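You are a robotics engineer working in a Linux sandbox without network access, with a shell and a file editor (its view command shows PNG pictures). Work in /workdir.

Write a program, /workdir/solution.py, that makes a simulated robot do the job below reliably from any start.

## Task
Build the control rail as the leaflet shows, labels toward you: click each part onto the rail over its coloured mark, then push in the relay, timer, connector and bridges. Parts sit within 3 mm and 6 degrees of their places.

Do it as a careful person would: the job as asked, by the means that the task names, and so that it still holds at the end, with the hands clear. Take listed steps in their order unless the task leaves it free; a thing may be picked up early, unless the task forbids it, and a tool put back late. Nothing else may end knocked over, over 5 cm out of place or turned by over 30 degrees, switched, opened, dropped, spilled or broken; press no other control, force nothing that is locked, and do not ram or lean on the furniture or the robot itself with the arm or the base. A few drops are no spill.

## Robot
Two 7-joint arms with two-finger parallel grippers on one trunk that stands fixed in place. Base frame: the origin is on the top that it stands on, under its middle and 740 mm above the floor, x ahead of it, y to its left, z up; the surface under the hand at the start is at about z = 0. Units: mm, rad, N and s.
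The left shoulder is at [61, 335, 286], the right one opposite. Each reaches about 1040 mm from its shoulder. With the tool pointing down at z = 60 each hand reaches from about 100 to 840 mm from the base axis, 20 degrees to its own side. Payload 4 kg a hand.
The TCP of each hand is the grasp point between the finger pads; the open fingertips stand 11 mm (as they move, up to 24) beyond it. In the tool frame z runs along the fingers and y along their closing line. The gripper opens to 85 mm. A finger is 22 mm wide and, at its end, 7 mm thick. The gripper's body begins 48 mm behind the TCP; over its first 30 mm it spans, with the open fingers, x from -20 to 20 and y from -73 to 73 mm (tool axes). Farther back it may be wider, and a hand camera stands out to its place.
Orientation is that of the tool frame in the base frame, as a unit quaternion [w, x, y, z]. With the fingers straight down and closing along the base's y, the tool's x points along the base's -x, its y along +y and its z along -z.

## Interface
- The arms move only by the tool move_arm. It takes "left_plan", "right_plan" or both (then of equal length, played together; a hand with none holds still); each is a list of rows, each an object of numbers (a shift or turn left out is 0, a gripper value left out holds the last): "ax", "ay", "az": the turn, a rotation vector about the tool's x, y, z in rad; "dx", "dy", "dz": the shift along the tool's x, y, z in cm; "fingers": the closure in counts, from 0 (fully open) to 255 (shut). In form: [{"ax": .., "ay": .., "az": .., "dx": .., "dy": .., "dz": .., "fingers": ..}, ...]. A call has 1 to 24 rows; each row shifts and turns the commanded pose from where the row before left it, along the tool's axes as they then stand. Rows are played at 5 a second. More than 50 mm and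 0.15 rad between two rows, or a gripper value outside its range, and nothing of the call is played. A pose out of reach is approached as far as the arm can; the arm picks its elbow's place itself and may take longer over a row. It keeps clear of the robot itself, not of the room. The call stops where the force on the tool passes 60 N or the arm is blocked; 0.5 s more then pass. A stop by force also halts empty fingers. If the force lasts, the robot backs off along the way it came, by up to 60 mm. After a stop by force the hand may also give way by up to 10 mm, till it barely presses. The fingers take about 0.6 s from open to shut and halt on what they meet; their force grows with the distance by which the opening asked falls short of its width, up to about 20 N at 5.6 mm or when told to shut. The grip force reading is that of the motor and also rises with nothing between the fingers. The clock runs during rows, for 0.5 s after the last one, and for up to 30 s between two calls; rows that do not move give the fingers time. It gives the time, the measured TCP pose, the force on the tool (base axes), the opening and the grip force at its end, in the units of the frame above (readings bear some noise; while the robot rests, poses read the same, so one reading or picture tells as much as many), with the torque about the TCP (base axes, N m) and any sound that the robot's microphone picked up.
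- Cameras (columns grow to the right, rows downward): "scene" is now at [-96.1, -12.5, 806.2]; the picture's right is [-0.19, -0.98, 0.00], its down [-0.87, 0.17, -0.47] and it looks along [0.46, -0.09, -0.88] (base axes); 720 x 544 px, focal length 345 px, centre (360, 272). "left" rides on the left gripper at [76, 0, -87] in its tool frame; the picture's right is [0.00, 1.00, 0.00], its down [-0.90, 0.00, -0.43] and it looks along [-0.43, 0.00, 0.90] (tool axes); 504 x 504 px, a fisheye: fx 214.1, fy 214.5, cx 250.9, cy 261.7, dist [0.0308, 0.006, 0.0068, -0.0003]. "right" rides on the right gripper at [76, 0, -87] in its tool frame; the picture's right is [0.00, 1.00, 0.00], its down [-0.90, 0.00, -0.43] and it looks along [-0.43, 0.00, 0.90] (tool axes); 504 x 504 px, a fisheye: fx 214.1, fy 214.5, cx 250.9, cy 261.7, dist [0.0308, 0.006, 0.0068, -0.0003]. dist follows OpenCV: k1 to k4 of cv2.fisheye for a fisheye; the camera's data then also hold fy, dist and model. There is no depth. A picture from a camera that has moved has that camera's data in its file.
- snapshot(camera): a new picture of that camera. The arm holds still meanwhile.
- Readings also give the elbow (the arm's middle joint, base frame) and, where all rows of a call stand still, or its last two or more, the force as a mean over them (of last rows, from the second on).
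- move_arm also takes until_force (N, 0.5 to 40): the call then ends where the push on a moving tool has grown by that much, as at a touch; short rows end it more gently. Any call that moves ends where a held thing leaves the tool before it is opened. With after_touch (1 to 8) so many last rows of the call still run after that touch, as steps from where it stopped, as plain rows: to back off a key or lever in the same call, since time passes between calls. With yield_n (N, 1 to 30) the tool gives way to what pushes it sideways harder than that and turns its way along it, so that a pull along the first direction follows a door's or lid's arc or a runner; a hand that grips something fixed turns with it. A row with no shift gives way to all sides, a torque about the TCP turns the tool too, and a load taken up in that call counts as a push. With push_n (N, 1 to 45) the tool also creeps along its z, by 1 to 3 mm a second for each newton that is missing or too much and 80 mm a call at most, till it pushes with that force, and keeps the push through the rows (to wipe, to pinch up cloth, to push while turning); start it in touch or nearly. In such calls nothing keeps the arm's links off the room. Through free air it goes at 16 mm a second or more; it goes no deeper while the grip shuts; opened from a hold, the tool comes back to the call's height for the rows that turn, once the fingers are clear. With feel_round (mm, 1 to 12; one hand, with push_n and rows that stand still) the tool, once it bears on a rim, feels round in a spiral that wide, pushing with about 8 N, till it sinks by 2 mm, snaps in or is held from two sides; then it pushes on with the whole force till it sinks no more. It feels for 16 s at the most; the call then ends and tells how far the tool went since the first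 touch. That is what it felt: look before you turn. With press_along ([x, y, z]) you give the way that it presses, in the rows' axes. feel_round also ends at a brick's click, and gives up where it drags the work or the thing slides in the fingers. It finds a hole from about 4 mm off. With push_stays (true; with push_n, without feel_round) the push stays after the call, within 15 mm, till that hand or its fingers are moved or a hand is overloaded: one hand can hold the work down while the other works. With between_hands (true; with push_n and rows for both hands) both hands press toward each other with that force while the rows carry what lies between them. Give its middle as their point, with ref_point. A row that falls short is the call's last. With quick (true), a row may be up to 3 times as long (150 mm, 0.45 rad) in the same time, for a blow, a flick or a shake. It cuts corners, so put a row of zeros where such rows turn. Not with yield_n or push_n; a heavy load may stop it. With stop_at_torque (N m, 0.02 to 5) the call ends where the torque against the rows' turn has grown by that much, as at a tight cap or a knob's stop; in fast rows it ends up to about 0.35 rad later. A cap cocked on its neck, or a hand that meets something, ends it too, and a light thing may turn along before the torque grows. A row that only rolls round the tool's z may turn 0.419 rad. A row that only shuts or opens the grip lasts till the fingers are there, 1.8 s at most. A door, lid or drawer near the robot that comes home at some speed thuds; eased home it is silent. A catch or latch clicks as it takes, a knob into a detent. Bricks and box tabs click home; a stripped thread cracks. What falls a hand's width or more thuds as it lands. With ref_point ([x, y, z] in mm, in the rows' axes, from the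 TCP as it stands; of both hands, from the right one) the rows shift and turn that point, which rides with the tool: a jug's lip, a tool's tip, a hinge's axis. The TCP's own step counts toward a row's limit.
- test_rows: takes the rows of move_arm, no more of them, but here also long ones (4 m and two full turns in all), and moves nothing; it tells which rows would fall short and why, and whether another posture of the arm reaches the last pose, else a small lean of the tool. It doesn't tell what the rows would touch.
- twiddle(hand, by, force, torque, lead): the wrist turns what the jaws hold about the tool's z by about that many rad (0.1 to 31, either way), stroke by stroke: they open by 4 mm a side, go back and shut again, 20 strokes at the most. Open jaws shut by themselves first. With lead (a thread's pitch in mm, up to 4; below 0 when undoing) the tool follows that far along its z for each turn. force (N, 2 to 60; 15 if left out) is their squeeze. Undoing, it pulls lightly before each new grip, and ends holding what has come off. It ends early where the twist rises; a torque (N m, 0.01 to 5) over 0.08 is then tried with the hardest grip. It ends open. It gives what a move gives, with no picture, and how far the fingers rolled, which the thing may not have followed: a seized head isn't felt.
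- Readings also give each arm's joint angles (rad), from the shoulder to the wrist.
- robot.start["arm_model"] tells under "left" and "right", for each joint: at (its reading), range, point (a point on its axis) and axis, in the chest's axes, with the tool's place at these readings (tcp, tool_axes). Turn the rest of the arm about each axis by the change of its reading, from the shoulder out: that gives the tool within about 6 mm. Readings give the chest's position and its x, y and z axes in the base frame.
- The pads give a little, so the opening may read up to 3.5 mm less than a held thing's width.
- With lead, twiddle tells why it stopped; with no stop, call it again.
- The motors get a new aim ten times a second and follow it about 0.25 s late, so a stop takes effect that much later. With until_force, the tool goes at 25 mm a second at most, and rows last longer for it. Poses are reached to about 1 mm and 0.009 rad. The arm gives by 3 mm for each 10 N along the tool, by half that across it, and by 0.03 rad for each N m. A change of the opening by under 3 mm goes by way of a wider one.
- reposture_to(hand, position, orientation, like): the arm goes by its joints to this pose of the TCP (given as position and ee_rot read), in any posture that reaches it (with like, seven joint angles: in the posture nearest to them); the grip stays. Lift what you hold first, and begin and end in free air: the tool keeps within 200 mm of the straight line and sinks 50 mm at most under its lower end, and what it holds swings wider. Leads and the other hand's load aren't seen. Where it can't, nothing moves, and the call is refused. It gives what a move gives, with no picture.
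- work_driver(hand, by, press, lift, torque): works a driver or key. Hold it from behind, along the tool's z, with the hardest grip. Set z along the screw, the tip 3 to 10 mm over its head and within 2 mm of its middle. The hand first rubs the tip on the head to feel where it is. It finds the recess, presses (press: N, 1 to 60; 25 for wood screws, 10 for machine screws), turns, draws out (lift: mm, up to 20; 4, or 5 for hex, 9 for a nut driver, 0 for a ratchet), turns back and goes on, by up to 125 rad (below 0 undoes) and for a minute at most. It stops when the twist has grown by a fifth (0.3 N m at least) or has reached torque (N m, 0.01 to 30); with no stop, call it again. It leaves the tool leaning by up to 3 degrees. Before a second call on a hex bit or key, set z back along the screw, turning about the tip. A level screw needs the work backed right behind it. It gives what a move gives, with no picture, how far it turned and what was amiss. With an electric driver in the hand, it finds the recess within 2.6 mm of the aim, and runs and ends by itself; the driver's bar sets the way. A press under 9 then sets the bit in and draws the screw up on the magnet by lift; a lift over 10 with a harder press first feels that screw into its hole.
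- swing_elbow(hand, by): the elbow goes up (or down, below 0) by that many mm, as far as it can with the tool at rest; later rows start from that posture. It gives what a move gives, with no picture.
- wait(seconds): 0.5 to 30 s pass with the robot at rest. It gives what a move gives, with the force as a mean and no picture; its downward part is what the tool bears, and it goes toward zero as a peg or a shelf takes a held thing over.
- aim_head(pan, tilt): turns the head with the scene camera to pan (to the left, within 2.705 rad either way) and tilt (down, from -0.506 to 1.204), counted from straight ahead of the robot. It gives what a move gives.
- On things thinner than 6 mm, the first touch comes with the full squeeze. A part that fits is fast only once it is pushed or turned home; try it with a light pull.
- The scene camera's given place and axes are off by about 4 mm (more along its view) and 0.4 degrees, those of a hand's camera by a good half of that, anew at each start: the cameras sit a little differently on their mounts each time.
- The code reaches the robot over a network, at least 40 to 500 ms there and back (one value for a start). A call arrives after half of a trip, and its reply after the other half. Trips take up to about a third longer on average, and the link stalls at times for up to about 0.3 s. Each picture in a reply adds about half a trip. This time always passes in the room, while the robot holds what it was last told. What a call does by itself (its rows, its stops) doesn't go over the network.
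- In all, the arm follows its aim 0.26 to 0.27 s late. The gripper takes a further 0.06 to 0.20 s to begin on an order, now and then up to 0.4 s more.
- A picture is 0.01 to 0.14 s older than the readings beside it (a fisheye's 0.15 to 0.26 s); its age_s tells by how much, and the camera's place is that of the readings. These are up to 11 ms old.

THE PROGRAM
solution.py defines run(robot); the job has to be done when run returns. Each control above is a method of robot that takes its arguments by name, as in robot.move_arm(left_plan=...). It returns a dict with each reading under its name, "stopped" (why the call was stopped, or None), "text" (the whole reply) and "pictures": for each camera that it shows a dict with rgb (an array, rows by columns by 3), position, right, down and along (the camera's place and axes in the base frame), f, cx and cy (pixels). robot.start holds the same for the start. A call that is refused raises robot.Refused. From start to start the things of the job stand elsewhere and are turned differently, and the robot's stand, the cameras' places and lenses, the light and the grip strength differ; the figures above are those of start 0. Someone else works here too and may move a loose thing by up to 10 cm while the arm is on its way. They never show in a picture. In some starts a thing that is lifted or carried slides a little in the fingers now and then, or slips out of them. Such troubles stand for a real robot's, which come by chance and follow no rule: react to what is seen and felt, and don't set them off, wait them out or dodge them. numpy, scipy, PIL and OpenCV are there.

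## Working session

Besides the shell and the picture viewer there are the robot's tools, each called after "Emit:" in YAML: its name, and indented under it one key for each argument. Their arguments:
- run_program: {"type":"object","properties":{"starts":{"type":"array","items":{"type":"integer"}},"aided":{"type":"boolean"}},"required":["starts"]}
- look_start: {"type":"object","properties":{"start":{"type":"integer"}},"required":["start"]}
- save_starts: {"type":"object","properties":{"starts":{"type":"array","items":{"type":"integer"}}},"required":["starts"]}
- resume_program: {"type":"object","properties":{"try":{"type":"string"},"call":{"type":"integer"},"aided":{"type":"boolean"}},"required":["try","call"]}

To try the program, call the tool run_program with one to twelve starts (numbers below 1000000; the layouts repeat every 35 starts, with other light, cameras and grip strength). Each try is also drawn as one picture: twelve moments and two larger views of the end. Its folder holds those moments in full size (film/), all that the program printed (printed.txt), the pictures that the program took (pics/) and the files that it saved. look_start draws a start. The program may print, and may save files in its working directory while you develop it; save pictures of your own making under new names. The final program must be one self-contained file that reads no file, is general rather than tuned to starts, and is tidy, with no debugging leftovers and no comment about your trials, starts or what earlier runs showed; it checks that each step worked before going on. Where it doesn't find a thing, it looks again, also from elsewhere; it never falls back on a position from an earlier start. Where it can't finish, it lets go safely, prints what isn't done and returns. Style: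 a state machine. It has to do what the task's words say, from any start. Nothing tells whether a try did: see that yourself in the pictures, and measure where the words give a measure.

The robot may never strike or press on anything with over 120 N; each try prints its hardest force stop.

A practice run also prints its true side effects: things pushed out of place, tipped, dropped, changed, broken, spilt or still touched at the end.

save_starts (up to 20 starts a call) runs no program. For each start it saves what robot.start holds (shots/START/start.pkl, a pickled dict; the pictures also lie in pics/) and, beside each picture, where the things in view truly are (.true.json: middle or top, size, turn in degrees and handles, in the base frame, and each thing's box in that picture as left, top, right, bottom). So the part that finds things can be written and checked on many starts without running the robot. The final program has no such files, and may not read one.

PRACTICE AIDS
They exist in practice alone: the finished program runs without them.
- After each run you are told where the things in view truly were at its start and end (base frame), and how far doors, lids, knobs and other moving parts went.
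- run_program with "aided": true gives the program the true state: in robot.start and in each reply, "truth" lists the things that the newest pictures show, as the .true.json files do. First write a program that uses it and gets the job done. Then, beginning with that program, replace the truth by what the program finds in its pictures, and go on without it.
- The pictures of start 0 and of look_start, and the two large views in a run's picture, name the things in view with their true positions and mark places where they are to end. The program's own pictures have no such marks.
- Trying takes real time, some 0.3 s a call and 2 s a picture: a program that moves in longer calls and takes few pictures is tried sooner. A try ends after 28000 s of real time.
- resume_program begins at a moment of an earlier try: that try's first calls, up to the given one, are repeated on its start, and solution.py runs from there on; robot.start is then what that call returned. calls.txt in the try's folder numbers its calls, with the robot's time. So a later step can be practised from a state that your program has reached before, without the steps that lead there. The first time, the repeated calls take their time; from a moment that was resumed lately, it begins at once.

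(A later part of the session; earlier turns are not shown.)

Emit:
run_program:
  starts: [1,4,6,7,9,11,12,14,15,16,17,18]
  aided: true

```text
start 1: the program ran to its end; ended at 1810 s after 966 calls; force stops 0; side effects: none; picture: runs/012_start1/film.png
truly, at the start (base frame, mm): red bridge middle [528.0, 210.0, 5.0], turned 169.0 degrees; red bridge middle [166.0, -113.0, 5.0], turned 56.0 degrees; blue bridge middle [641.0, 181.0, 5.0], turned 85.0 degrees; power supply middle [423.0, -115.0, 28.0], turned 157.0 degrees; circuit breaker middle [161.0, -243.0, 32.0], turned 4.0 degrees; black relay socket middle [205.0, -380.0, 14.0], turned -20.0 degrees; teal timer socket middle [362.0, -545.0, 14.0], turned 14.0 degrees; grey rail terminal middle [111.0, 77.0, 23.0], turned 45.0 degrees; grey rail terminal middle [199.0, 65.0, 23.0], turned 103.0 degrees; grey rail terminal middle [475.0, 189.0, 23.0], turned -139.0 degrees; grey rail terminal middle [404.0, 17.0, 23.0], turned 160.0 degrees; blue rail terminal middle [471.0, 366.0, 23.0], turned 147.0 degrees; blue rail terminal middle [409.0, 353.0, 23.0], turned 58.0 degrees; green rail terminal middle [180.0, 140.0, 23.0], turned 12.0 degrees; green rail terminal middle [89.0, 142.0, 23.0], turned 170.0 degrees; end stop middle [152.0, 280.0, 19.0], turned 31.0 degrees
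truly, at the end (base frame, mm): red bridge middle [310.0, -85.0, 62.0], turned 90.0 degrees; red bridge middle [311.0, -109.0, 62.0], turned -90.0 degrees; blue bridge middle [310.0, -134.0, 62.0], turned -90.0 degrees; power supply middle [310.0, 12.0, 42.0], turned -91.0 degrees; circuit breaker middle [310.0, -18.0, 45.0], turned -90.0 degrees; black relay socket middle [311.0, -39.0, 28.0], turned 90.0 degrees; teal timer socket middle [310.0, -61.0, 28.0], turned 90.0 degrees; grey rail terminal middle [310.0, -115.0, 37.0], turned -90.0 degrees; grey rail terminal middle [310.0, -78.0, 37.0], turned 90.0 degrees; grey rail terminal middle [310.0, -103.0, 37.0], turned -90.0 degrees; grey rail terminal middle [310.0, -90.0, 37.0], turned 90.0 degrees; blue rail terminal middle [310.0, -128.0, 37.0], turned 90.0 degrees; blue rail terminal middle [310.0, -140.0, 37.0], turned -90.0 degrees; green rail terminal middle [310.0, -152.0, 37.0], turned -90.0 degrees; green rail terminal middle [310.0, -165.0, 37.0], turned 90.0 degrees; end stop middle [310.0, -176.0, 33.0], turned -90.0 degrees
The control rail is built.
sim 1810 s, cpu 67 s, calls 965, views 130

start 4: the program ran to its end; ended at 1454 s after 993 calls; force stops 0; side effects: none; picture: runs/012_start4/film.png
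truly, at the start (base frame, mm): red bridge middle [462.0, 282.0, 5.0], turned -65.0 degrees; red bridge middle [566.0, 491.0, 5.0], turned 89.0 degrees; blue bridge middle [71.0, 462.0, 5.0], turned -75.0 degrees; power supply middle [235.0, -316.0, 28.0], turned -32.0 degrees; circuit breaker middle [445.0, -340.0, 32.0], turned 62.0 degrees; black relay socket middle [190.0, -203.0, 14.0], turned -177.0 degrees; teal timer socket middle [190.0, 43.0, 14.0], turned -166.0 degrees; grey rail terminal middle [182.0, 370.0, 23.0], turned -84.0 degrees; grey rail terminal middle [47.0, 245.0, 23.0], turned 91.0 degrees; grey rail terminal middle [606.0, 374.0, 23.0], turned -159.0 degrees; grey rail terminal middle [176.0, 268.0, 23.0], turned -69.0 degrees; blue rail terminal middle [521.0, 359.0, 23.0], turned -31.0 degrees; blue rail terminal middle [429.0, 597.0, 23.0], turned -114.0 degrees; green rail terminal middle [187.0, 166.0, 23.0], turned 172.0 degrees; green rail terminal middle [455.0, 220.0, 23.0], turned 109.0 degrees; end stop middle [206.0, 568.0, 19.0], turned 150.0 degrees
truly, at the end (base frame, mm): red bridge middle [309.0, 115.0, 62.0], turned 90.0 degrees; red bridge middle [309.0, 91.0, 62.0], turned 90.0 degrees; blue bridge middle [309.0, 66.0, 62.0], turned 90.0 degrees; power supply middle [310.0, 212.0, 42.0], turned -90.0 degrees; circuit breaker middle [310.0, 182.0, 45.0], turned -90.0 degrees; black relay socket middle [310.0, 162.0, 28.0], turned -90.0 degrees; teal timer socket middle [310.0, 140.0, 28.0], turned -90.0 degrees; grey rail terminal middle [310.0, 85.0, 37.0], turned 90.0 degrees; grey rail terminal middle [310.0, 110.0, 37.0], turned -90.0 degrees; grey rail terminal middle [310.0, 97.0, 37.0], turned 90.0 degrees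; grey rail terminal middle [310.0, 122.0, 37.0], turned -90.0 degrees; blue rail terminal middle [310.0, 60.0, 37.0], turned -90.0 degrees; blue rail terminal middle [310.0, 73.0, 37.0], turned 90.0 degrees; green rail terminal middle [310.0, 35.0, 37.0], turned 89.0 degrees; green rail terminal middle [310.0, 48.0, 37.0], turned 90.0 degrees; end stop middle [310.0, 24.0, 33.0], turned 90.0 degrees
Setback (approach, call 270, view 48): the right arm finds no way to [ 45. 248. 112.]
Setback (approach, call 296, view 49): the right arm finds no way to [183. 259. 110.]
Setback (approach, call 383, view 63): the grey terminal is not where it was
The control rail is built.
sim 1454 s, cpu 104 s, calls 982, views 136

start 6: the program ran to its end; ended at 1039 s after 612 calls; force stops 0; side effects: none; picture: runs/012_start6/film.png
truly, at the start (base frame, mm): red bridge middle [446.0, -31.0, 5.0], turned -166.0 degrees; red bridge middle [515.0, 216.0, 5.0], turned 62.0 degrees; blue bridge middle [105.0, 86.0, 5.0], turned 169.0 degrees; power supply middle [539.0, -523.0, 28.0], turned -175.0 degrees; circuit breaker middle [391.0, -607.0, 32.0], turned 74.0 degrees; black relay socket middle [159.0, -410.0, 14.0], turned 5.0 degrees; teal timer socket middle [428.0, -236.0, 14.0], turned -15.0 degrees; grey rail terminal middle [139.0, -136.0, 23.0], turned 87.0 degrees; grey rail terminal middle [249.0, 274.0, 23.0], turned -68.0 degrees; grey rail terminal middle [174.0, 32.0, 23.0], turned -165.0 degrees; grey rail terminal middle [398.0, 258.0, 23.0], turned -38.0 degrees; blue rail terminal middle [429.0, -126.0, 23.0], turned -111.0 degrees; blue rail terminal middle [217.0, 191.0, 23.0], turned 29.0 degrees; green rail terminal middle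 [556.0, 133.0, 23.0], turned -40.0 degrees; green rail terminal middle [200.0, -141.0, 23.0], turned 153.0 degrees; end stop middle [412.0, -78.0, 19.0], turned 96.0 degrees
truly, at the end (base frame, mm): red bridge middle [446.0, -31.0, 5.0], turned -166.0 degrees; red bridge middle [515.0, 216.0, 5.0], turned 62.0 degrees; blue bridge middle [105.0, 86.0, 5.0], turned 169.0 degrees; power supply middle [310.0, -88.0, 42.0], turned -90.0 degrees; circuit breaker middle [310.0, -117.0, 45.0], turned -90.0 degrees; black relay socket middle [310.0, -138.0, 28.0], turned 90.0 degrees; teal timer socket middle [41.0, 67.0, 11.0], turned 10.0 degrees; grey rail terminal middle [139.0, -136.0, 23.0], turned 87.0 degrees; grey rail terminal middle [249.0, 274.0, 23.0], turned -68.0 degrees; grey rail terminal middle [174.0, 32.0, 23.0], turned -165.0 degrees; grey rail terminal middle [398.0, 258.0, 23.0], turned -38.0 degrees; blue rail terminal middle [429.0, -126.0, 23.0], turned -111.0 degrees; blue rail terminal middle [217.0, 191.0, 23.0], turned 29.0 degrees; green rail terminal middle [556.0, 133.0, 23.0], turned -40.0 degrees; green rail terminal middle [200.0, -141.0, 23.0], turned 153.0 degrees; end stop middle [412.0, -78.0, 19.0], turned 96.0 degrees
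Setback (insert, call 132, view 32): the breaker has slid in the hand
Setback (insert, call 338, view 51): the teal socket does not go in
Setback (set_down, call 346, view 51): something is in the way of the teal socket
Setback (set_down, call 352, view 51): the teal socket has slipped from the grip
Setback (grasp, call 382, view 56): the fingers closed to 22 mm on the teal socket
Setback (approach, call 407, view 62): the teal socket is not where it was
Setback (approach, call 428, view 68): the teal socket is not where it was
Setback (approach, call 448, view 74): the teal socket is not where it was
Setback (approach, call 468, view 80): the teal socket is not where it was
Setback (approach, call 489, view 86): the teal socket is not where it was
Setback (approach, call 509, view 92): the teal socket is not where it was
Setback (approach, call 529, view 98): the teal socket is not where it was
Setback (approach, call 550, view 104): the teal socket is not where it was
Setback (approach, call 570, view 110): the teal socket is not where it was
Setback (approach, call 590, view 116): the teal socket is not where it was
Setback (approach, call 611, view 122): the teal socket is not where it was
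Not done: the teal socket is not fitted; the grey terminal is not fitted; the grey terminal is not fitted; the grey terminal is not fitted; the grey terminal is not fitted; the blue terminal is not fitted; the blue terminal is not fitted; the green terminal is not fitted; the green terminal is not fitted; the end stop is not fitted; the relay is not fitted; the timer is not fitted; the connector is not fitted; the red bridge is not fitted; the red bridge is not fitted; the blue bridge is not fitted.
sim 1038 s, cpu 122 s, calls 612, views 122

start 7: the program ran to its end; ended at 1420 s after 943 calls; force stops 0; side effects: none; picture: runs/012_start7/film.png
truly, at the start (base frame, mm): red bridge middle [508.0, 206.0, 5.0], turned -131.0 degrees; red bridge middle [183.0, 152.0, 5.0], turned -70.0 degrees; blue bridge middle [294.0, 256.0, 5.0], turned 6.0 degrees; power supply middle [153.0, -394.0, 28.0], turned -97.0 degrees; circuit breaker middle [321.0, -614.0, 32.0], turned 171.0 degrees; black relay socket middle [203.0, -296.0, 14.0], turned -9.0 degrees; teal timer socket middle [426.0, -177.0, 14.0], turned 49.0 degrees; grey rail terminal middle [571.0, 122.0, 23.0], turned 1.0 degrees; grey rail terminal middle [167.0, -82.0, 23.0], turned -167.0 degrees; grey rail terminal middle [126.0, -40.0, 23.0], turned 163.0 degrees; grey rail terminal middle [222.0, 126.0, 23.0], turned -170.0 degrees; blue rail terminal middle [80.0, 57.0, 23.0], turned -124.0 degrees; blue rail terminal middle [168.0, 256.0, 23.0], turned 147.0 degrees; green rail terminal middle [516.0, 59.0, 23.0], turned -89.0 degrees; green rail terminal middle [495.0, 96.0, 23.0], turned 96.0 degrees; end stop middle [277.0, 298.0, 19.0], turned -129.0 degrees
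truly, at the end (base frame, mm): red bridge middle [309.0, -185.0, 62.0], turned 90.0 degrees; red bridge middle [310.0, -209.0, 62.0], turned 90.0 degrees; blue bridge middle [310.0, -234.0, 62.0], turned 90.0 degrees; power supply middle [310.0, -89.0, 42.0], turned -90.0 degrees; circuit breaker middle [310.0, -118.0, 45.0], turned -90.0 degrees; black relay socket middle [310.0, -139.0, 28.0], turned -90.0 degrees; teal timer socket middle [310.0, -161.0, 28.0], turned 90.0 degrees; grey rail terminal middle [310.0, -178.0, 37.0], turned -90.0 degrees; grey rail terminal middle [310.0, -191.0, 37.0], turned -90.0 degrees; grey rail terminal middle [310.0, -203.0, 37.0], turned 90.0 degrees; grey rail terminal middle [310.0, -215.0, 37.0], turned -90.0 degrees; blue rail terminal middle [310.0, -228.0, 37.0], turned -90.0 degrees; blue rail terminal middle [310.0, -240.0, 37.0], turned -90.0 degrees; green rail terminal middle [310.0, -265.0, 37.0], turned -90.0 degrees; green rail terminal middle [310.0, -253.0, 37.0], turned 90.0 degrees; end stop middle [310.0, -276.0, 33.0], turned -90.0 degrees
Setback (insert, call 360, view 62): the grey terminal has slid in the hand
Setback (insert, call 430, view 71): the blue terminal has slid in the hand
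The control rail is built.
sim 1420 s, cpu 52 s, calls 943, views 132

start 9: the program ran to its end; ended at 1408 s after 982 calls; force stops 0; side effects: none; picture: runs/012_start9/film.png
truly, at the start (base frame, mm): red bridge middle [512.0, 370.0, 5.0], turned 76.0 degrees; red bridge middle [410.0, -23.0, 5.0], turned -99.0 degrees; blue bridge middle [116.0, 38.0, 5.0], turned 35.0 degrees; power supply middle [533.0, -383.0, 28.0], turned 112.0 degrees; circuit breaker middle [166.0, -219.0, 32.0], turned 160.0 degrees; black relay socket middle [346.0, -556.0, 14.0], turned 141.0 degrees; teal timer socket middle [424.0, -186.0, 14.0], turned -127.0 degrees; grey rail terminal middle [516.0, 216.0, 23.0], turned -171.0 degrees; grey rail terminal middle [528.0, 311.0, 23.0], turned -25.0 degrees; grey rail terminal middle [435.0, -86.0, 23.0], turned -70.0 degrees; grey rail terminal middle [114.0, 111.0, 23.0], turned 160.0 degrees; blue rail terminal middle [423.0, 38.0, 23.0], turned -133.0 degrees; blue rail terminal middle [205.0, 367.0, 23.0], turned 120.0 degrees; green rail terminal middle [228.0, 112.0, 23.0], turned -97.0 degrees; green rail terminal middle [284.0, 372.0, 23.0], turned -147.0 degrees; end stop middle [87.0, 196.0, 19.0], turned -24.0 degrees
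truly, at the end (base frame, mm): red bridge middle [309.0, -109.0, 62.0], turned -90.0 degrees; red bridge middle [309.0, -85.0, 62.0], turned 89.0 degrees; blue bridge middle [309.0, -133.0, 62.0], turned 90.0 degrees; power supply middle [310.0, 12.0, 42.0], turned -90.0 degrees; circuit breaker middle [310.0, -18.0, 45.0], turned -90.0 degrees; black relay socket middle [310.0, -38.0, 28.0], turned -90.0 degrees; teal timer socket middle [310.0, -60.0, 28.0], turned -90.0 degrees; grey rail terminal middle [310.0, -115.0, 37.0], turned -90.0 degrees; grey rail terminal middle [310.0, -103.0, 37.0], turned -89.0 degrees; grey rail terminal middle [310.0, -78.0, 37.0], turned -90.0 degrees; grey rail terminal middle [310.0, -90.0, 37.0], turned 90.0 degrees; blue rail terminal middle [310.0, -128.0, 37.0], turned -90.0 degrees; blue rail terminal middle [309.0, -140.0, 37.0], turned -90.0 degrees; green rail terminal middle [309.0, -152.0, 37.0], turned -90.0 degrees; green rail terminal middle [309.0, -165.0, 37.0], turned -90.0 degrees; end stop middle [309.0, -176.0, 33.0], turned -90.0 degrees
Setback (approach, call 585, view 89): the left arm finds no way to [ 175. -328.  110.]
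Setback (insert, call 628, view 94): the relay has slid in the hand
Setback (grasp, call 648, view 96): the relay has slid in the hand
The control rail is built.
sim 1408 s, cpu 58 s, calls 982, views 133

start 11: the program ran to its end; ended at 1422 s after 943 calls; force stops 0; side effects: none; picture: runs/012_start11/film.png
truly, at the start (base frame, mm): red bridge middle [525.0, 257.0, 5.0], turned 136.0 degrees; red bridge middle [443.0, 229.0, 5.0], turned -123.0 degrees; blue bridge middle [459.0, 40.0, 5.0], turned 176.0 degrees; power supply middle [571.0, -447.0, 28.0], turned 15.0 degrees; circuit breaker middle [487.0, -565.0, 32.0], turned -22.0 degrees; black relay socket middle [343.0, -642.0, 14.0], turned 27.0 degrees; teal timer socket middle [145.0, -402.0, 14.0], turned 136.0 degrees; grey rail terminal middle [515.0, 160.0, 23.0], turned -143.0 degrees; grey rail terminal middle [96.0, -41.0, 23.0], turned -37.0 degrees; grey rail terminal middle [176.0, 252.0, 23.0], turned -148.0 degrees; grey rail terminal middle [166.0, -15.0, 23.0], turned 167.0 degrees; blue rail terminal middle [240.0, 247.0, 23.0], turned 120.0 degrees; blue rail terminal middle [512.0, 86.0, 23.0], turned 172.0 degrees; green rail terminal middle [211.0, -135.0, 23.0], turned -173.0 degrees; green rail terminal middle [373.0, 259.0, 23.0], turned 78.0 degrees; end stop middle [70.0, 151.0, 19.0], turned 83.0 degrees
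truly, at the end (base frame, mm): red bridge middle [310.0, -184.0, 62.0], turned 89.0 degrees; red bridge middle [310.0, -208.0, 62.0], turned 90.0 degrees; blue bridge middle [310.0, -234.0, 62.0], turned 90.0 degrees; power supply middle [310.0, -88.0, 42.0], turned -90.0 degrees; circuit breaker middle [310.0, -118.0, 45.0], turned -90.0 degrees; black relay socket middle [310.0, -138.0, 28.0], turned -90.0 degrees; teal timer socket middle [310.0, -160.0, 28.0], turned -90.0 degrees; grey rail terminal middle [310.0, -178.0, 37.0], turned -91.0 degrees; grey rail terminal middle [310.0, -190.0, 37.0], turned -90.0 degrees; grey rail terminal middle [310.0, -215.0, 37.0], turned 91.0 degrees; grey rail terminal middle [310.0, -203.0, 37.0], turned 90.0 degrees; blue rail terminal middle [310.0, -240.0, 37.0], turned 90.0 degrees; blue rail terminal middle [310.0, -227.0, 37.0], turned 90.0 degrees; green rail terminal middle [310.0, -252.0, 37.0], turned -90.0 degrees; green rail terminal middle [310.0, -265.0, 37.0], turned 90.0 degrees; end stop middle [310.0, -276.0, 33.0], turned 89.0 degrees
The control rail is built.
sim 1422 s, cpu 55 s, calls 943, views 128

start 12: the program ran to its end; ended at 1153 s after 622 calls; force stops 0; side effects: none; picture: runs/012_start12/film.png
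truly, at the start (base frame, mm): red bridge middle [72.0, 191.0, 5.0], turned -77.0 degrees; red bridge middle [137.0, 270.0, 5.0], turned -162.0 degrees; blue bridge middle [337.0, 105.0, 5.0], turned 73.0 degrees; power supply middle [421.0, -102.0, 28.0], turned -9.0 degrees; circuit breaker middle [466.0, -364.0, 32.0], turned -3.0 degrees; black relay socket middle [139.0, -129.0, 14.0], turned -144.0 degrees; teal timer socket middle [217.0, -514.0, 14.0], turned -68.0 degrees; grey rail terminal middle [309.0, 419.0, 23.0], turned -53.0 degrees; grey rail terminal middle [99.0, 109.0, 23.0], turned 21.0 degrees; grey rail terminal middle [513.0, 177.0, 23.0], turned -17.0 degrees; grey rail terminal middle [169.0, 86.0, 23.0], turned -88.0 degrees; blue rail terminal middle [248.0, 359.0, 23.0], turned 131.0 degrees; blue rail terminal middle [533.0, 322.0, 23.0], turned -57.0 degrees; green rail terminal middle [199.0, -23.0, 23.0], turned -154.0 degrees; green rail terminal middle [152.0, 201.0, 23.0], turned 175.0 degrees; end stop middle [449.0, 22.0, 19.0], turned 134.0 degrees
truly, at the end (base frame, mm): red bridge middle [72.0, 191.0, 5.0], turned -77.0 degrees; red bridge middle [137.0, 270.0, 5.0], turned -162.0 degrees; blue bridge middle [337.0, 105.0, 5.0], turned 73.0 degrees; power supply middle [115.0, -231.0, 28.0], turned 0.0 degrees; circuit breaker middle [466.0, -364.0, 32.0], turned -3.0 degrees; black relay socket middle [139.0, -129.0, 14.0], turned -144.0 degrees; teal timer socket middle [217.0, -514.0, 14.0], turned -68.0 degrees; grey rail terminal middle [99.0, 109.0, 23.0], turned 21.0 degrees; grey rail terminal middle [513.0, 177.0, 23.0], turned -17.0 degrees; grey rail terminal middle [169.0, 86.0, 23.0], turned -88.0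 degrees; blue rail terminal middle [248.0, 359.0, 23.0], turned 131.0 degrees; green rail terminal middle [199.0, -23.0, 23.0], turned -154.0 degrees; green rail terminal middle [152.0, 201.0, 23.0], turned 175.0 degrees; end stop middle [449.0, 22.0, 19.0], turned 134.0 degrees; orange relay middle [167.0, -316.0, 18.0], turned -109.0 degrees; yellow timer middle [412.0, -179.0, 18.0], turned -137.0 degrees
Setback (carry, call 81, view 24): the power supply has slid in the hand
Setback (grasp, call 105, view 26): the left hand was stopped on its way up: stopped in row 5 (left hand): the held thing left the tool; the commanded pose is now the measured one
Not done: the power supply is not fitted; the breaker is not fitted; the black socket is not fitted; the teal socket is not fitted; the grey terminal is not fitted; the grey terminal is not fitted; the grey terminal is not fitted; the grey terminal is not fitted; the blue terminal is not fitted; the blue terminal is not fitted; the green terminal is not fitted; the green terminal is not fitted; the end stop is not fitted; the relay is not fitted; the timer is not fitted; the connector is not fitted; the red bridge is not fitted; the red bridge is not fitted; the blue bridge is not fitted.
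sim 1152 s, cpu 95 s, calls 622, views 58

start 14: the program ran to its end; ended at 229 s after 130 calls; force stops 0; side effects: none; picture: runs/012_start14/film.png
truly, at the start (base frame, mm): red bridge middle [500.0, 418.0, 5.0], turned 85.0 degrees; red bridge middle [486.0, 306.0, 5.0], turned 95.0 degrees; blue bridge middle [183.0, 476.0, 5.0], turned -40.0 degrees; power supply middle [98.0, -87.0, 28.0], turned 14.0 degrees; circuit breaker middle [493.0, -318.0, 32.0], turned -28.0 degrees; black relay socket middle [409.0, 84.0, 14.0], turned 19.0 degrees; teal timer socket middle [435.0, -49.0, 14.0], turned 68.0 degrees; grey rail terminal middle [389.0, 509.0, 23.0], turned -153.0 degrees; grey rail terminal middle [179.0, 13.0, 23.0], turned 138.0 degrees; grey rail terminal middle [560.0, 298.0, 23.0], turned -10.0 degrees; grey rail terminal middle [150.0, 184.0, 23.0], turned 105.0 degrees; blue rail terminal middle [617.0, 381.0, 23.0], turned 133.0 degrees; blue rail terminal middle [351.0, 206.0, 23.0], turned -95.0 degrees; green rail terminal middle [385.0, 444.0, 23.0], turned -136.0 degrees; green rail terminal middle [326.0, 513.0, 23.0], turned 109.0 degrees; end stop middle [167.0, 379.0, 19.0], turned 59.0 degrees
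truly, at the end (base frame, mm): red bridge middle [500.0, 418.0, 5.0], turned 85.0 degrees; red bridge middle [486.0, 306.0, 5.0], turned 95.0 degrees; power supply middle [310.0, 112.0, 42.0], turned -90.0 degrees; circuit breaker middle [493.0, -318.0, 32.0], turned -28.0 degrees; black relay socket middle [409.0, 84.0, 14.0], turned 19.0 degrees; teal timer socket middle [435.0, -49.0, 14.0], turned 68.0 degrees; grey rail terminal middle [389.0, 509.0, 23.0], turned -153.0 degrees; grey rail terminal middle [179.0, 13.0, 23.0], turned 138.0 degrees; grey rail terminal middle [560.0, 298.0, 23.0], turned -10.0 degrees; grey rail terminal middle [150.0, 184.0, 23.0], turned 105.0 degrees; blue rail terminal middle [617.0, 381.0, 23.0], turned 133.0 degrees; blue rail terminal middle [351.0, 206.0, 23.0], turned -95.0 degrees; green rail terminal middle [385.0, 444.0, 23.0], turned -136.0 degrees; green rail terminal middle [326.0, 513.0, 23.0], turned 109.0 degrees; end stop middle [167.0, 379.0, 19.0], turned 59.0 degrees; orange relay middle [188.0, -293.0, 18.0], turned 104.0 degrees
Setback (approach, call 130, view 29): the right arm finds no way to [ 497. -320.  110.]
Setback (approach, call 130, view 29): the right arm finds no way to [ 497. -320.  110.]
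Setback (approach, call 130, view 29): the right arm finds no way to [ 497. -320.  110.]
Setback (approach, call 130, view 29): the right arm finds no way to [ 497. -320.  110.]
Setback (approach, call 130, view 29): the right arm finds no way to [ 493. -318.  110.]
Setback (approach, call 130, view 29): the right arm finds no way to [ 493. -318.  110.]
Setback (approach, call 130, view 29): the right arm finds no way to [ 493. -318.  110.]
Setback (approach, call 130, view 29): the right arm finds no way to [ 493. -318.  110.]
Setback (approach, call 130, view 29): the right arm finds no way to [ 497. -320.  110.]
Setback (approach, call 130, view 29): the right arm finds no way to [ 497. -320.  110.]
Setback (approach, call 130, view 29): the right arm finds no way to [ 493. -318.  110.]
Setback (approach, call 130, view 29): the right arm finds no way to [ 493. -318.  110.]
Setback (approach, call 130, view 29): the right arm finds no way to [ 497. -320.  110.]
Setback (approach, call 130, view 29): the right arm finds no way to [ 497. -320.  110.]
Setback (approach, call 130, view 29): the right arm finds no way to [ 493. -318.  110.]
Not done: the breaker is not fitted; the black socket is not fitted; the teal socket is not fitted; the grey terminal is not fitted; the grey terminal is not fitted; the grey terminal is not fitted; the grey terminal is not fitted; the blue terminal is not fitted; the blue terminal is not fitted; the green terminal is not fitted; the green terminal is not fitted; the end stop is not fitted; the relay is not fitted; the timer is not fitted; the connector is not fitted; the red bridge is not fitted; the red bridge is not fitted; the blue bridge is not fitted.
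sim 229 s, cpu 47 s, calls 130, views 29

start 15: the program ran to its end; ended at 1421 s after 1005 calls; force stops 0; side effects: none; picture: runs/012_start15/film.png
truly, at the start (base frame, mm): red bridge middle [236.0, 377.0, 5.0], turned -118.0 degrees; red bridge middle [487.0, 181.0, 5.0], turned 124.0 degrees; blue bridge middle [588.0, 256.0, 5.0], turned -52.0 degrees; power supply middle [413.0, -119.0, 28.0], turned 10.0 degrees; circuit breaker middle [422.0, -502.0, 32.0], turned 160.0 degrees; black relay socket middle [319.0, -526.0, 14.0], turned -73.0 degrees; teal timer socket middle [188.0, -172.0, 14.0], turned -58.0 degrees; grey rail terminal middle [191.0, 98.0, 23.0], turned -106.0 degrees; grey rail terminal middle [119.0, 218.0, 23.0], turned -41.0 degrees; grey rail terminal middle [47.0, 74.0, 23.0], turned -169.0 degrees; grey rail terminal middle [322.0, 182.0, 27.0], turned -90.0 degrees; blue rail terminal middle [190.0, 306.0, 23.0], turned -66.0 degrees; blue rail terminal middle [322.0, 290.0, 27.0], turned -90.0 degrees; green rail terminal middle [423.0, 52.0, 23.0], turned -139.0 degrees; green rail terminal middle [404.0, 388.0, 23.0], turned 115.0 degrees; end stop middle [146.0, 40.0, 19.0], turned 149.0 degrees
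truly, at the end (base frame, mm): red bridge middle [310.0, -108.0, 62.0], turned 90.0 degrees; red bridge middle [309.0, -84.0, 62.0], turned 90.0 degrees; blue bridge middle [310.0, -134.0, 62.0], turned 90.0 degrees; power supply middle [310.0, 12.0, 42.0], turned -90.0 degrees; circuit breaker middle [310.0, -18.0, 45.0], turned -90.0 degrees; black relay socket middle [310.0, -38.0, 28.0], turned -90.0 degrees; teal timer socket middle [310.0, -61.0, 28.0], turned -90.0 degrees; grey rail terminal middle [310.0, -103.0, 37.0], turned 90.0 degrees; grey rail terminal middle [310.0, -78.0, 37.0], turned -90.0 degrees; grey rail terminal middle [310.0, -115.0, 37.0], turned -90.0 degrees; grey rail terminal middle [310.0, -90.0, 37.0], turned -90.0 degrees; blue rail terminal middle [310.0, -128.0, 37.0], turned -90.0 degrees; blue rail terminal middle [310.0, -140.0, 37.0], turned -90.0 degrees; green rail terminal middle [310.0, -165.0, 37.0], turned -90.0 degrees; green rail terminal middle [310.0, -152.0, 37.0], turned 90.0 degrees; end stop middle [310.0, -176.0, 33.0], turned 89.0 degrees
Setback (carry, call 246, view 47): the grey terminal has slid in the hand
Setback (approach, call 835, view 120): the right arm finds no way to [235. 372. 112.]
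The control rail is built.
sim 1421 s, cpu 63 s, calls 999, views 135

start 16: the program ran to its end; ended at 1304 s after 650 calls; force stops 0; side effects: none; picture: runs/012_start16/film.png
truly, at the start (base frame, mm): red bridge middle [554.0, 269.0, 5.0], turned -154.0 degrees; red bridge middle [128.0, 108.0, 5.0], turned -119.0 degrees; blue bridge middle [437.0, 106.0, 5.0], turned 35.0 degrees; power supply middle [424.0, -100.0, 28.0], turned 119.0 degrees; circuit breaker middle [278.0, -511.0, 32.0], turned -35.0 degrees; black relay socket middle [142.0, -274.0, 14.0], turned -169.0 degrees; teal timer socket middle [348.0, -468.0, 14.0], turned 120.0 degrees; grey rail terminal middle [290.0, 433.0, 23.0], turned 86.0 degrees; grey rail terminal middle [121.0, -10.0, 23.0], turned -50.0 degrees; grey rail terminal middle [545.0, 226.0, 23.0], turned -87.0 degrees; grey rail terminal middle [421.0, -8.0, 23.0], turned 57.0 degrees; blue rail terminal middle [385.0, 439.0, 23.0], turned -112.0 degrees; blue rail terminal middle [118.0, 179.0, 23.0], turned 38.0 degrees; green rail terminal middle [555.0, 403.0, 23.0], turned 38.0 degrees; green rail terminal middle [458.0, 166.0, 23.0], turned -175.0 degrees; end stop middle [207.0, 116.0, 19.0], turned 95.0 degrees
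truly, at the end (base frame, mm): red bridge middle [554.0, 269.0, 5.0], turned -154.0 degrees; red bridge middle [128.0, 108.0, 5.0], turned -119.0 degrees; blue bridge middle [437.0, 106.0, 5.0], turned 35.0 degrees; power supply middle [189.0, 41.0, 20.0], turned 30.0 degrees; black relay socket middle [142.0, -274.0, 14.0], turned -169.0 degrees; teal timer socket middle [348.0, -468.0, 14.0], turned 120.0 degrees; grey rail terminal middle [290.0, 433.0, 23.0], turned 86.0 degrees; grey rail terminal middle [121.0, -10.0, 23.0], turned -50.0 degrees; grey rail terminal middle [545.0, 226.0, 23.0], turned -87.0 degrees; grey rail terminal middle [421.0, -8.0, 23.0], turned 57.0 degrees; blue rail terminal middle [385.0, 439.0, 23.0], turned -112.0 degrees; blue rail terminal middle [118.0, 179.0, 23.0], turned 38.0 degrees; green rail terminal middle [555.0, 403.0, 23.0], turned 38.0 degrees; green rail terminal middle [458.0, 166.0, 23.0], turned -175.0 degrees; end stop middle [207.0, 116.0, 19.0], turned 95.0 degrees; orange relay middle [162.0, -76.0, 18.0], turned -9.0 degrees
Setback (grasp, call 82, view 24): the right hand was stopped on its way up: stopped in row 5 (right hand): the held thing left the tool; the commanded pose is now the measured one
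Setback (grasp, call 614, view 55): the right hand was stopped on its way up: stopped in row 5 (right hand): the held thing left the tool; the commanded pose is now the measured one
Not done: the power supply is not fitted; the breaker is not fitted; the black socket is not fitted; the teal socket is not fitted; the grey terminal is not fitted; the grey terminal is not fitted; the grey terminal is not fitted; the grey terminal is not fitted; the blue terminal is not fitted; the blue terminal is not fitted; the green terminal is not fitted; the green terminal is not fitted; the end stop is not fitted; the relay is not fitted; the timer is not fitted; the connector is not fitted; the red bridge is not fitted; the red bridge is not fitted; the blue bridge is not fitted.
sim 1304 s, cpu 115 s, calls 650, views 60

start 17: the program ran to its end; ended at 1436 s after 932 calls; force stops 0; side effects: none; picture: runs/012_start17/film.png
truly, at the start (base frame, mm): red bridge middle [465.0, 267.0, 5.0], turned 11.0 degrees; red bridge middle [165.0, -44.0, 5.0], turned -180.0 degrees; blue bridge middle [448.0, -16.0, 5.0], turned 111.0 degrees; power supply middle [452.0, -165.0, 28.0], turned -100.0 degrees; circuit breaker middle [255.0, -548.0, 32.0], turned 11.0 degrees; black relay socket middle [166.0, -194.0, 14.0], turned 153.0 degrees; teal timer socket middle [449.0, -485.0, 14.0], turned -18.0 degrees; grey rail terminal middle [92.0, 143.0, 23.0], turned -179.0 degrees; grey rail terminal middle [515.0, 249.0, 23.0], turned 133.0 degrees; grey rail terminal middle [153.0, 30.0, 23.0], turned -34.0 degrees; grey rail terminal middle [334.0, 327.0, 23.0], turned 97.0 degrees; blue rail terminal middle [180.0, 123.0, 23.0], turned -175.0 degrees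; blue rail terminal middle [464.0, -91.0, 23.0], turned 16.0 degrees; green rail terminal middle [161.0, 279.0, 23.0], turned 63.0 degrees; green rail terminal middle [199.0, 349.0, 23.0], turned -169.0 degrees; end stop middle [477.0, 322.0, 19.0], turned 72.0 degrees
truly, at the end (base frame, mm): red bridge middle [309.0, -109.0, 62.0], turned -90.0 degrees; red bridge middle [309.0, -85.0, 62.0], turned 90.0 degrees; blue bridge middle [309.0, -134.0, 62.0], turned -90.0 degrees; power supply middle [310.0, 12.0, 42.0], turned -90.0 degrees; circuit breaker middle [310.0, -18.0, 45.0], turned -91.0 degrees; black relay socket middle [310.0, -38.0, 28.0], turned -90.0 degrees; teal timer socket middle [310.0, -61.0, 28.0], turned -90.0 degrees; grey rail terminal middle [310.0, -90.0, 37.0], turned 90.0 degrees; grey rail terminal middle [310.0, -103.0, 37.0], turned 90.0 degrees; grey rail terminal middle [310.0, -78.0, 37.0], turned -90.0 degrees; grey rail terminal middle [310.0, -115.0, 37.0], turned 90.0 degrees; blue rail terminal middle [310.0, -140.0, 37.0], turned 90.0 degrees; blue rail terminal middle [310.0, -128.0, 37.0], turned 90.0 degrees; green rail terminal middle [310.0, -165.0, 37.0], turned 90.0 degrees; green rail terminal middle [310.0, -152.0, 37.0], turned 90.0 degrees; end stop middle [310.0, -176.0, 33.0], turned 90.0 degrees
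Setback (grasp, call 481, view 80): the right hand did not get to [160. 280.  29.]: it fell short
The control rail is built.
sim 1436 s, cpu 56 s, calls 932, views 134

start 18: the program ran to its end; ended at 926 s after 532 calls; force stops 0; side effects: none; picture: runs/012_start18/film.png
truly, at the start (base frame, mm): red bridge middle [436.0, 173.0, 5.0], turned 78.0 degrees; red bridge middle [165.0, 476.0, 5.0], turned 97.0 degrees; blue bridge middle [219.0, 323.0, 5.0], turned -180.0 degrees; power supply middle [435.0, 20.0, 28.0], turned 41.0 degrees; circuit breaker middle [196.0, -307.0, 32.0], turned -72.0 degrees; black relay socket middle [517.0, -274.0, 14.0], turned 135.0 degrees; teal timer socket middle [88.0, -130.0, 14.0], turned -166.0 degrees; grey rail terminal middle [313.0, 587.0, 23.0], turned -140.0 degrees; grey rail terminal middle [544.0, 365.0, 23.0], turned 106.0 degrees; grey rail terminal middle [511.0, 415.0, 23.0], turned 100.0 degrees; grey rail terminal middle [483.0, 513.0, 23.0], turned 2.0 degrees; blue rail terminal middle [402.0, 591.0, 23.0], turned -176.0 degrees; blue rail terminal middle [213.0, 258.0, 23.0], turned 21.0 degrees; green rail terminal middle [455.0, 117.0, 23.0], turned 169.0 degrees; green rail terminal middle [233.0, 594.0, 23.0], turned -68.0 degrees; end stop middle [183.0, 190.0, 19.0], turned 56.0 degrees
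truly, at the end (base frame, mm): red bridge middle [432.0, 175.0, 5.0], turned 68.0 degrees; blue bridge middle [219.0, 323.0, 5.0], turned -180.0 degrees; power supply middle [310.0, 212.0, 42.0], turned -90.0 degrees; circuit breaker middle [310.0, 182.0, 45.0], turned -91.0 degrees; black relay socket middle [310.0, 162.0, 28.0], turned 90.0 degrees; teal timer socket middle [310.0, 140.0, 28.0], turned -90.0 degrees; grey rail terminal middle [515.0, 499.0, 64.0], turned -135.0 degrees; grey rail terminal middle [310.0, 122.0, 37.0], turned 90.0 degrees; grey rail terminal middle [310.0, 110.0, 37.0], turned 90.0 degrees; grey rail terminal middle [515.0, 499.0, 23.0], turned -135.0 degrees; blue rail terminal middle [402.0, 591.0, 23.0], turned -176.0 degrees; blue rail terminal middle [213.0, 258.0, 23.0], turned 21.0 degrees; green rail terminal middle [477.0, 156.0, 6.0], turned 60.0 degrees; green rail terminal middle [233.0, 594.0, 23.0], turned -68.0 degrees; end stop middle [183.0, 190.0, 19.0], turned 56.0 degrees; orange relay middle [275.0, -329.0, 18.0], turned 102.0 degrees
Setback (approach, call 119, view 28): the left arm finds no way to [ 199. -312.  110.]
Setback (approach, call 124, view 28): the left arm finds no way to [ 199. -312.  110.]
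Setback (carry, call 139, view 30): the left arm was stopped: stopped (left hand): the held thing left the tool; the commanded pose is now the measured one
Setback (carry, call 393, view 64): the left hand did not get to [309.  86.  88.]: stopped in row 1 (left hand): the held thing left the tool; the commanded pose is now the measured one
Setback (approach, call 413, view 69): the grey terminal is not where it was
Setback (approach, call 430, view 74): the grey terminal is not where it was
Setback (carry, call 457, view 80): the left hand did not get to [309.  87. 110.]: stopped in row 1 (left hand): the force on the tool changed by as much as was asked; the commanded pose now lies on the row's line, as far along as the tool got
Setback (set_down, call 462, view 80): something is in the way of the grey terminal
Setback (set_down, call 468, view 80): something is in the way of the grey terminal
Setback (set_down, call 473, view 80): something is in the way of the grey terminal
Setback (set_down, call 480, view 80): something is in the way of the grey terminal
Setback (set_down, call 486, view 80): something is in the way of the grey terminal
Setback (set_down, call 491, view 80): something is in the way of the grey terminal
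Setback (set_down, call 496, view 80): something is in the way of the grey terminal
Setback (set_down, call 502, view 80): something is in the way of the grey terminal
Setback (set_down, call 508, view 80): something is in the way of the grey terminal
Setback (set_down, call 513, view 80): something is in the way of the grey terminal
Setback (set_down, call 518, view 80): something is in the way of the grey terminal
Not done: the grey terminal is not fitted; the grey terminal is not fitted; the blue terminal is not fitted; the blue terminal is not fitted; the green terminal is not fitted; the green terminal is not fitted; the end stop is not fitted; the relay is not fitted; the timer is not fitted; the connector is not fitted; the red bridge is not fitted; the red bridge is not fitted; the blue bridge is not fitted.
sim 926 s, cpu 75 s, calls 522, views 80
```

```bash
cd /workdir; ls; ls runs | tail -20; wc -l src/*.py dev/*.py; cat dev/mk.sh; cat dev/L
```

```text
bak
data
dev
pics
runs
shots
solution.py
src
start0
tab.py
v
010_start23
010_start26
010_start27
010_start3
010_start31
010_start5
010_start8
011_start0
012_start1
012_start11
012_start12
012_start14
012_start15
012_start16
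012_start17
012_start18
012_start4
012_start6
012_start7
012_start9
   218 src/a_geometry.py
   132 src/b_parts.py
    50 src/c_gripper.py
   131 src/d_view.py
   147 src/e_search.py
   119 src/f_room.py
   267 src/g_bench.py
   351 src/h_motion.py
   250 src/i_plan.py
   102 src/j_look.py
   407 src/k_job.py
    59 dev/base0.py
    99 dev/base1.py
    82 dev/cal0.py
    30 dev/cal1.py
    50 dev/dims.py
    40 dev/dims2.py
    86 dev/dv.py
    19 dev/ex1.py
    26 dev/ex2.py
    35 dev/ex3.py
    23 dev/ex4.py
    79 dev/ex5.py
    16 dev/exp_bridge.py
    14 dev/fake.py
    12 dev/kin0.py
    38 dev/room0.py
    88 dev/shim.py
    73 dev/sv1.py
    54 dev/vt.py
  3097 total
#!/bin/bash
# mk.sh [dev|final] [resume file]
cd /workdir
if [ "$1" = final ]; then cat src/[a-y]_*.py > solution.py; else cat src/[a-y]_*.py dev/shim.py $EXTRA > solution.py; fi
if [ -n "$2" ]; then sed -i "s#^RESUME=None#RESUME='$2'#" solution.py; fi
python -c "import ast;ast.parse(open('/workdir/solution.py').read())" && python -m pyflakes solution.py 2>/dev/null
#!/bin/bash
# L run a b
awk -v a=$2 -v b=$3 '{ if ($1 ~ /^[0-9]+$/) n=$1; if (n>=a && n<=b) print }' $(ls -d /workdir/runs/$1* | tail -1)/log.txt | sed 's/  */ /g; s/until_force/uf/; s/move //' | cut -c1-${4:-150}
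```

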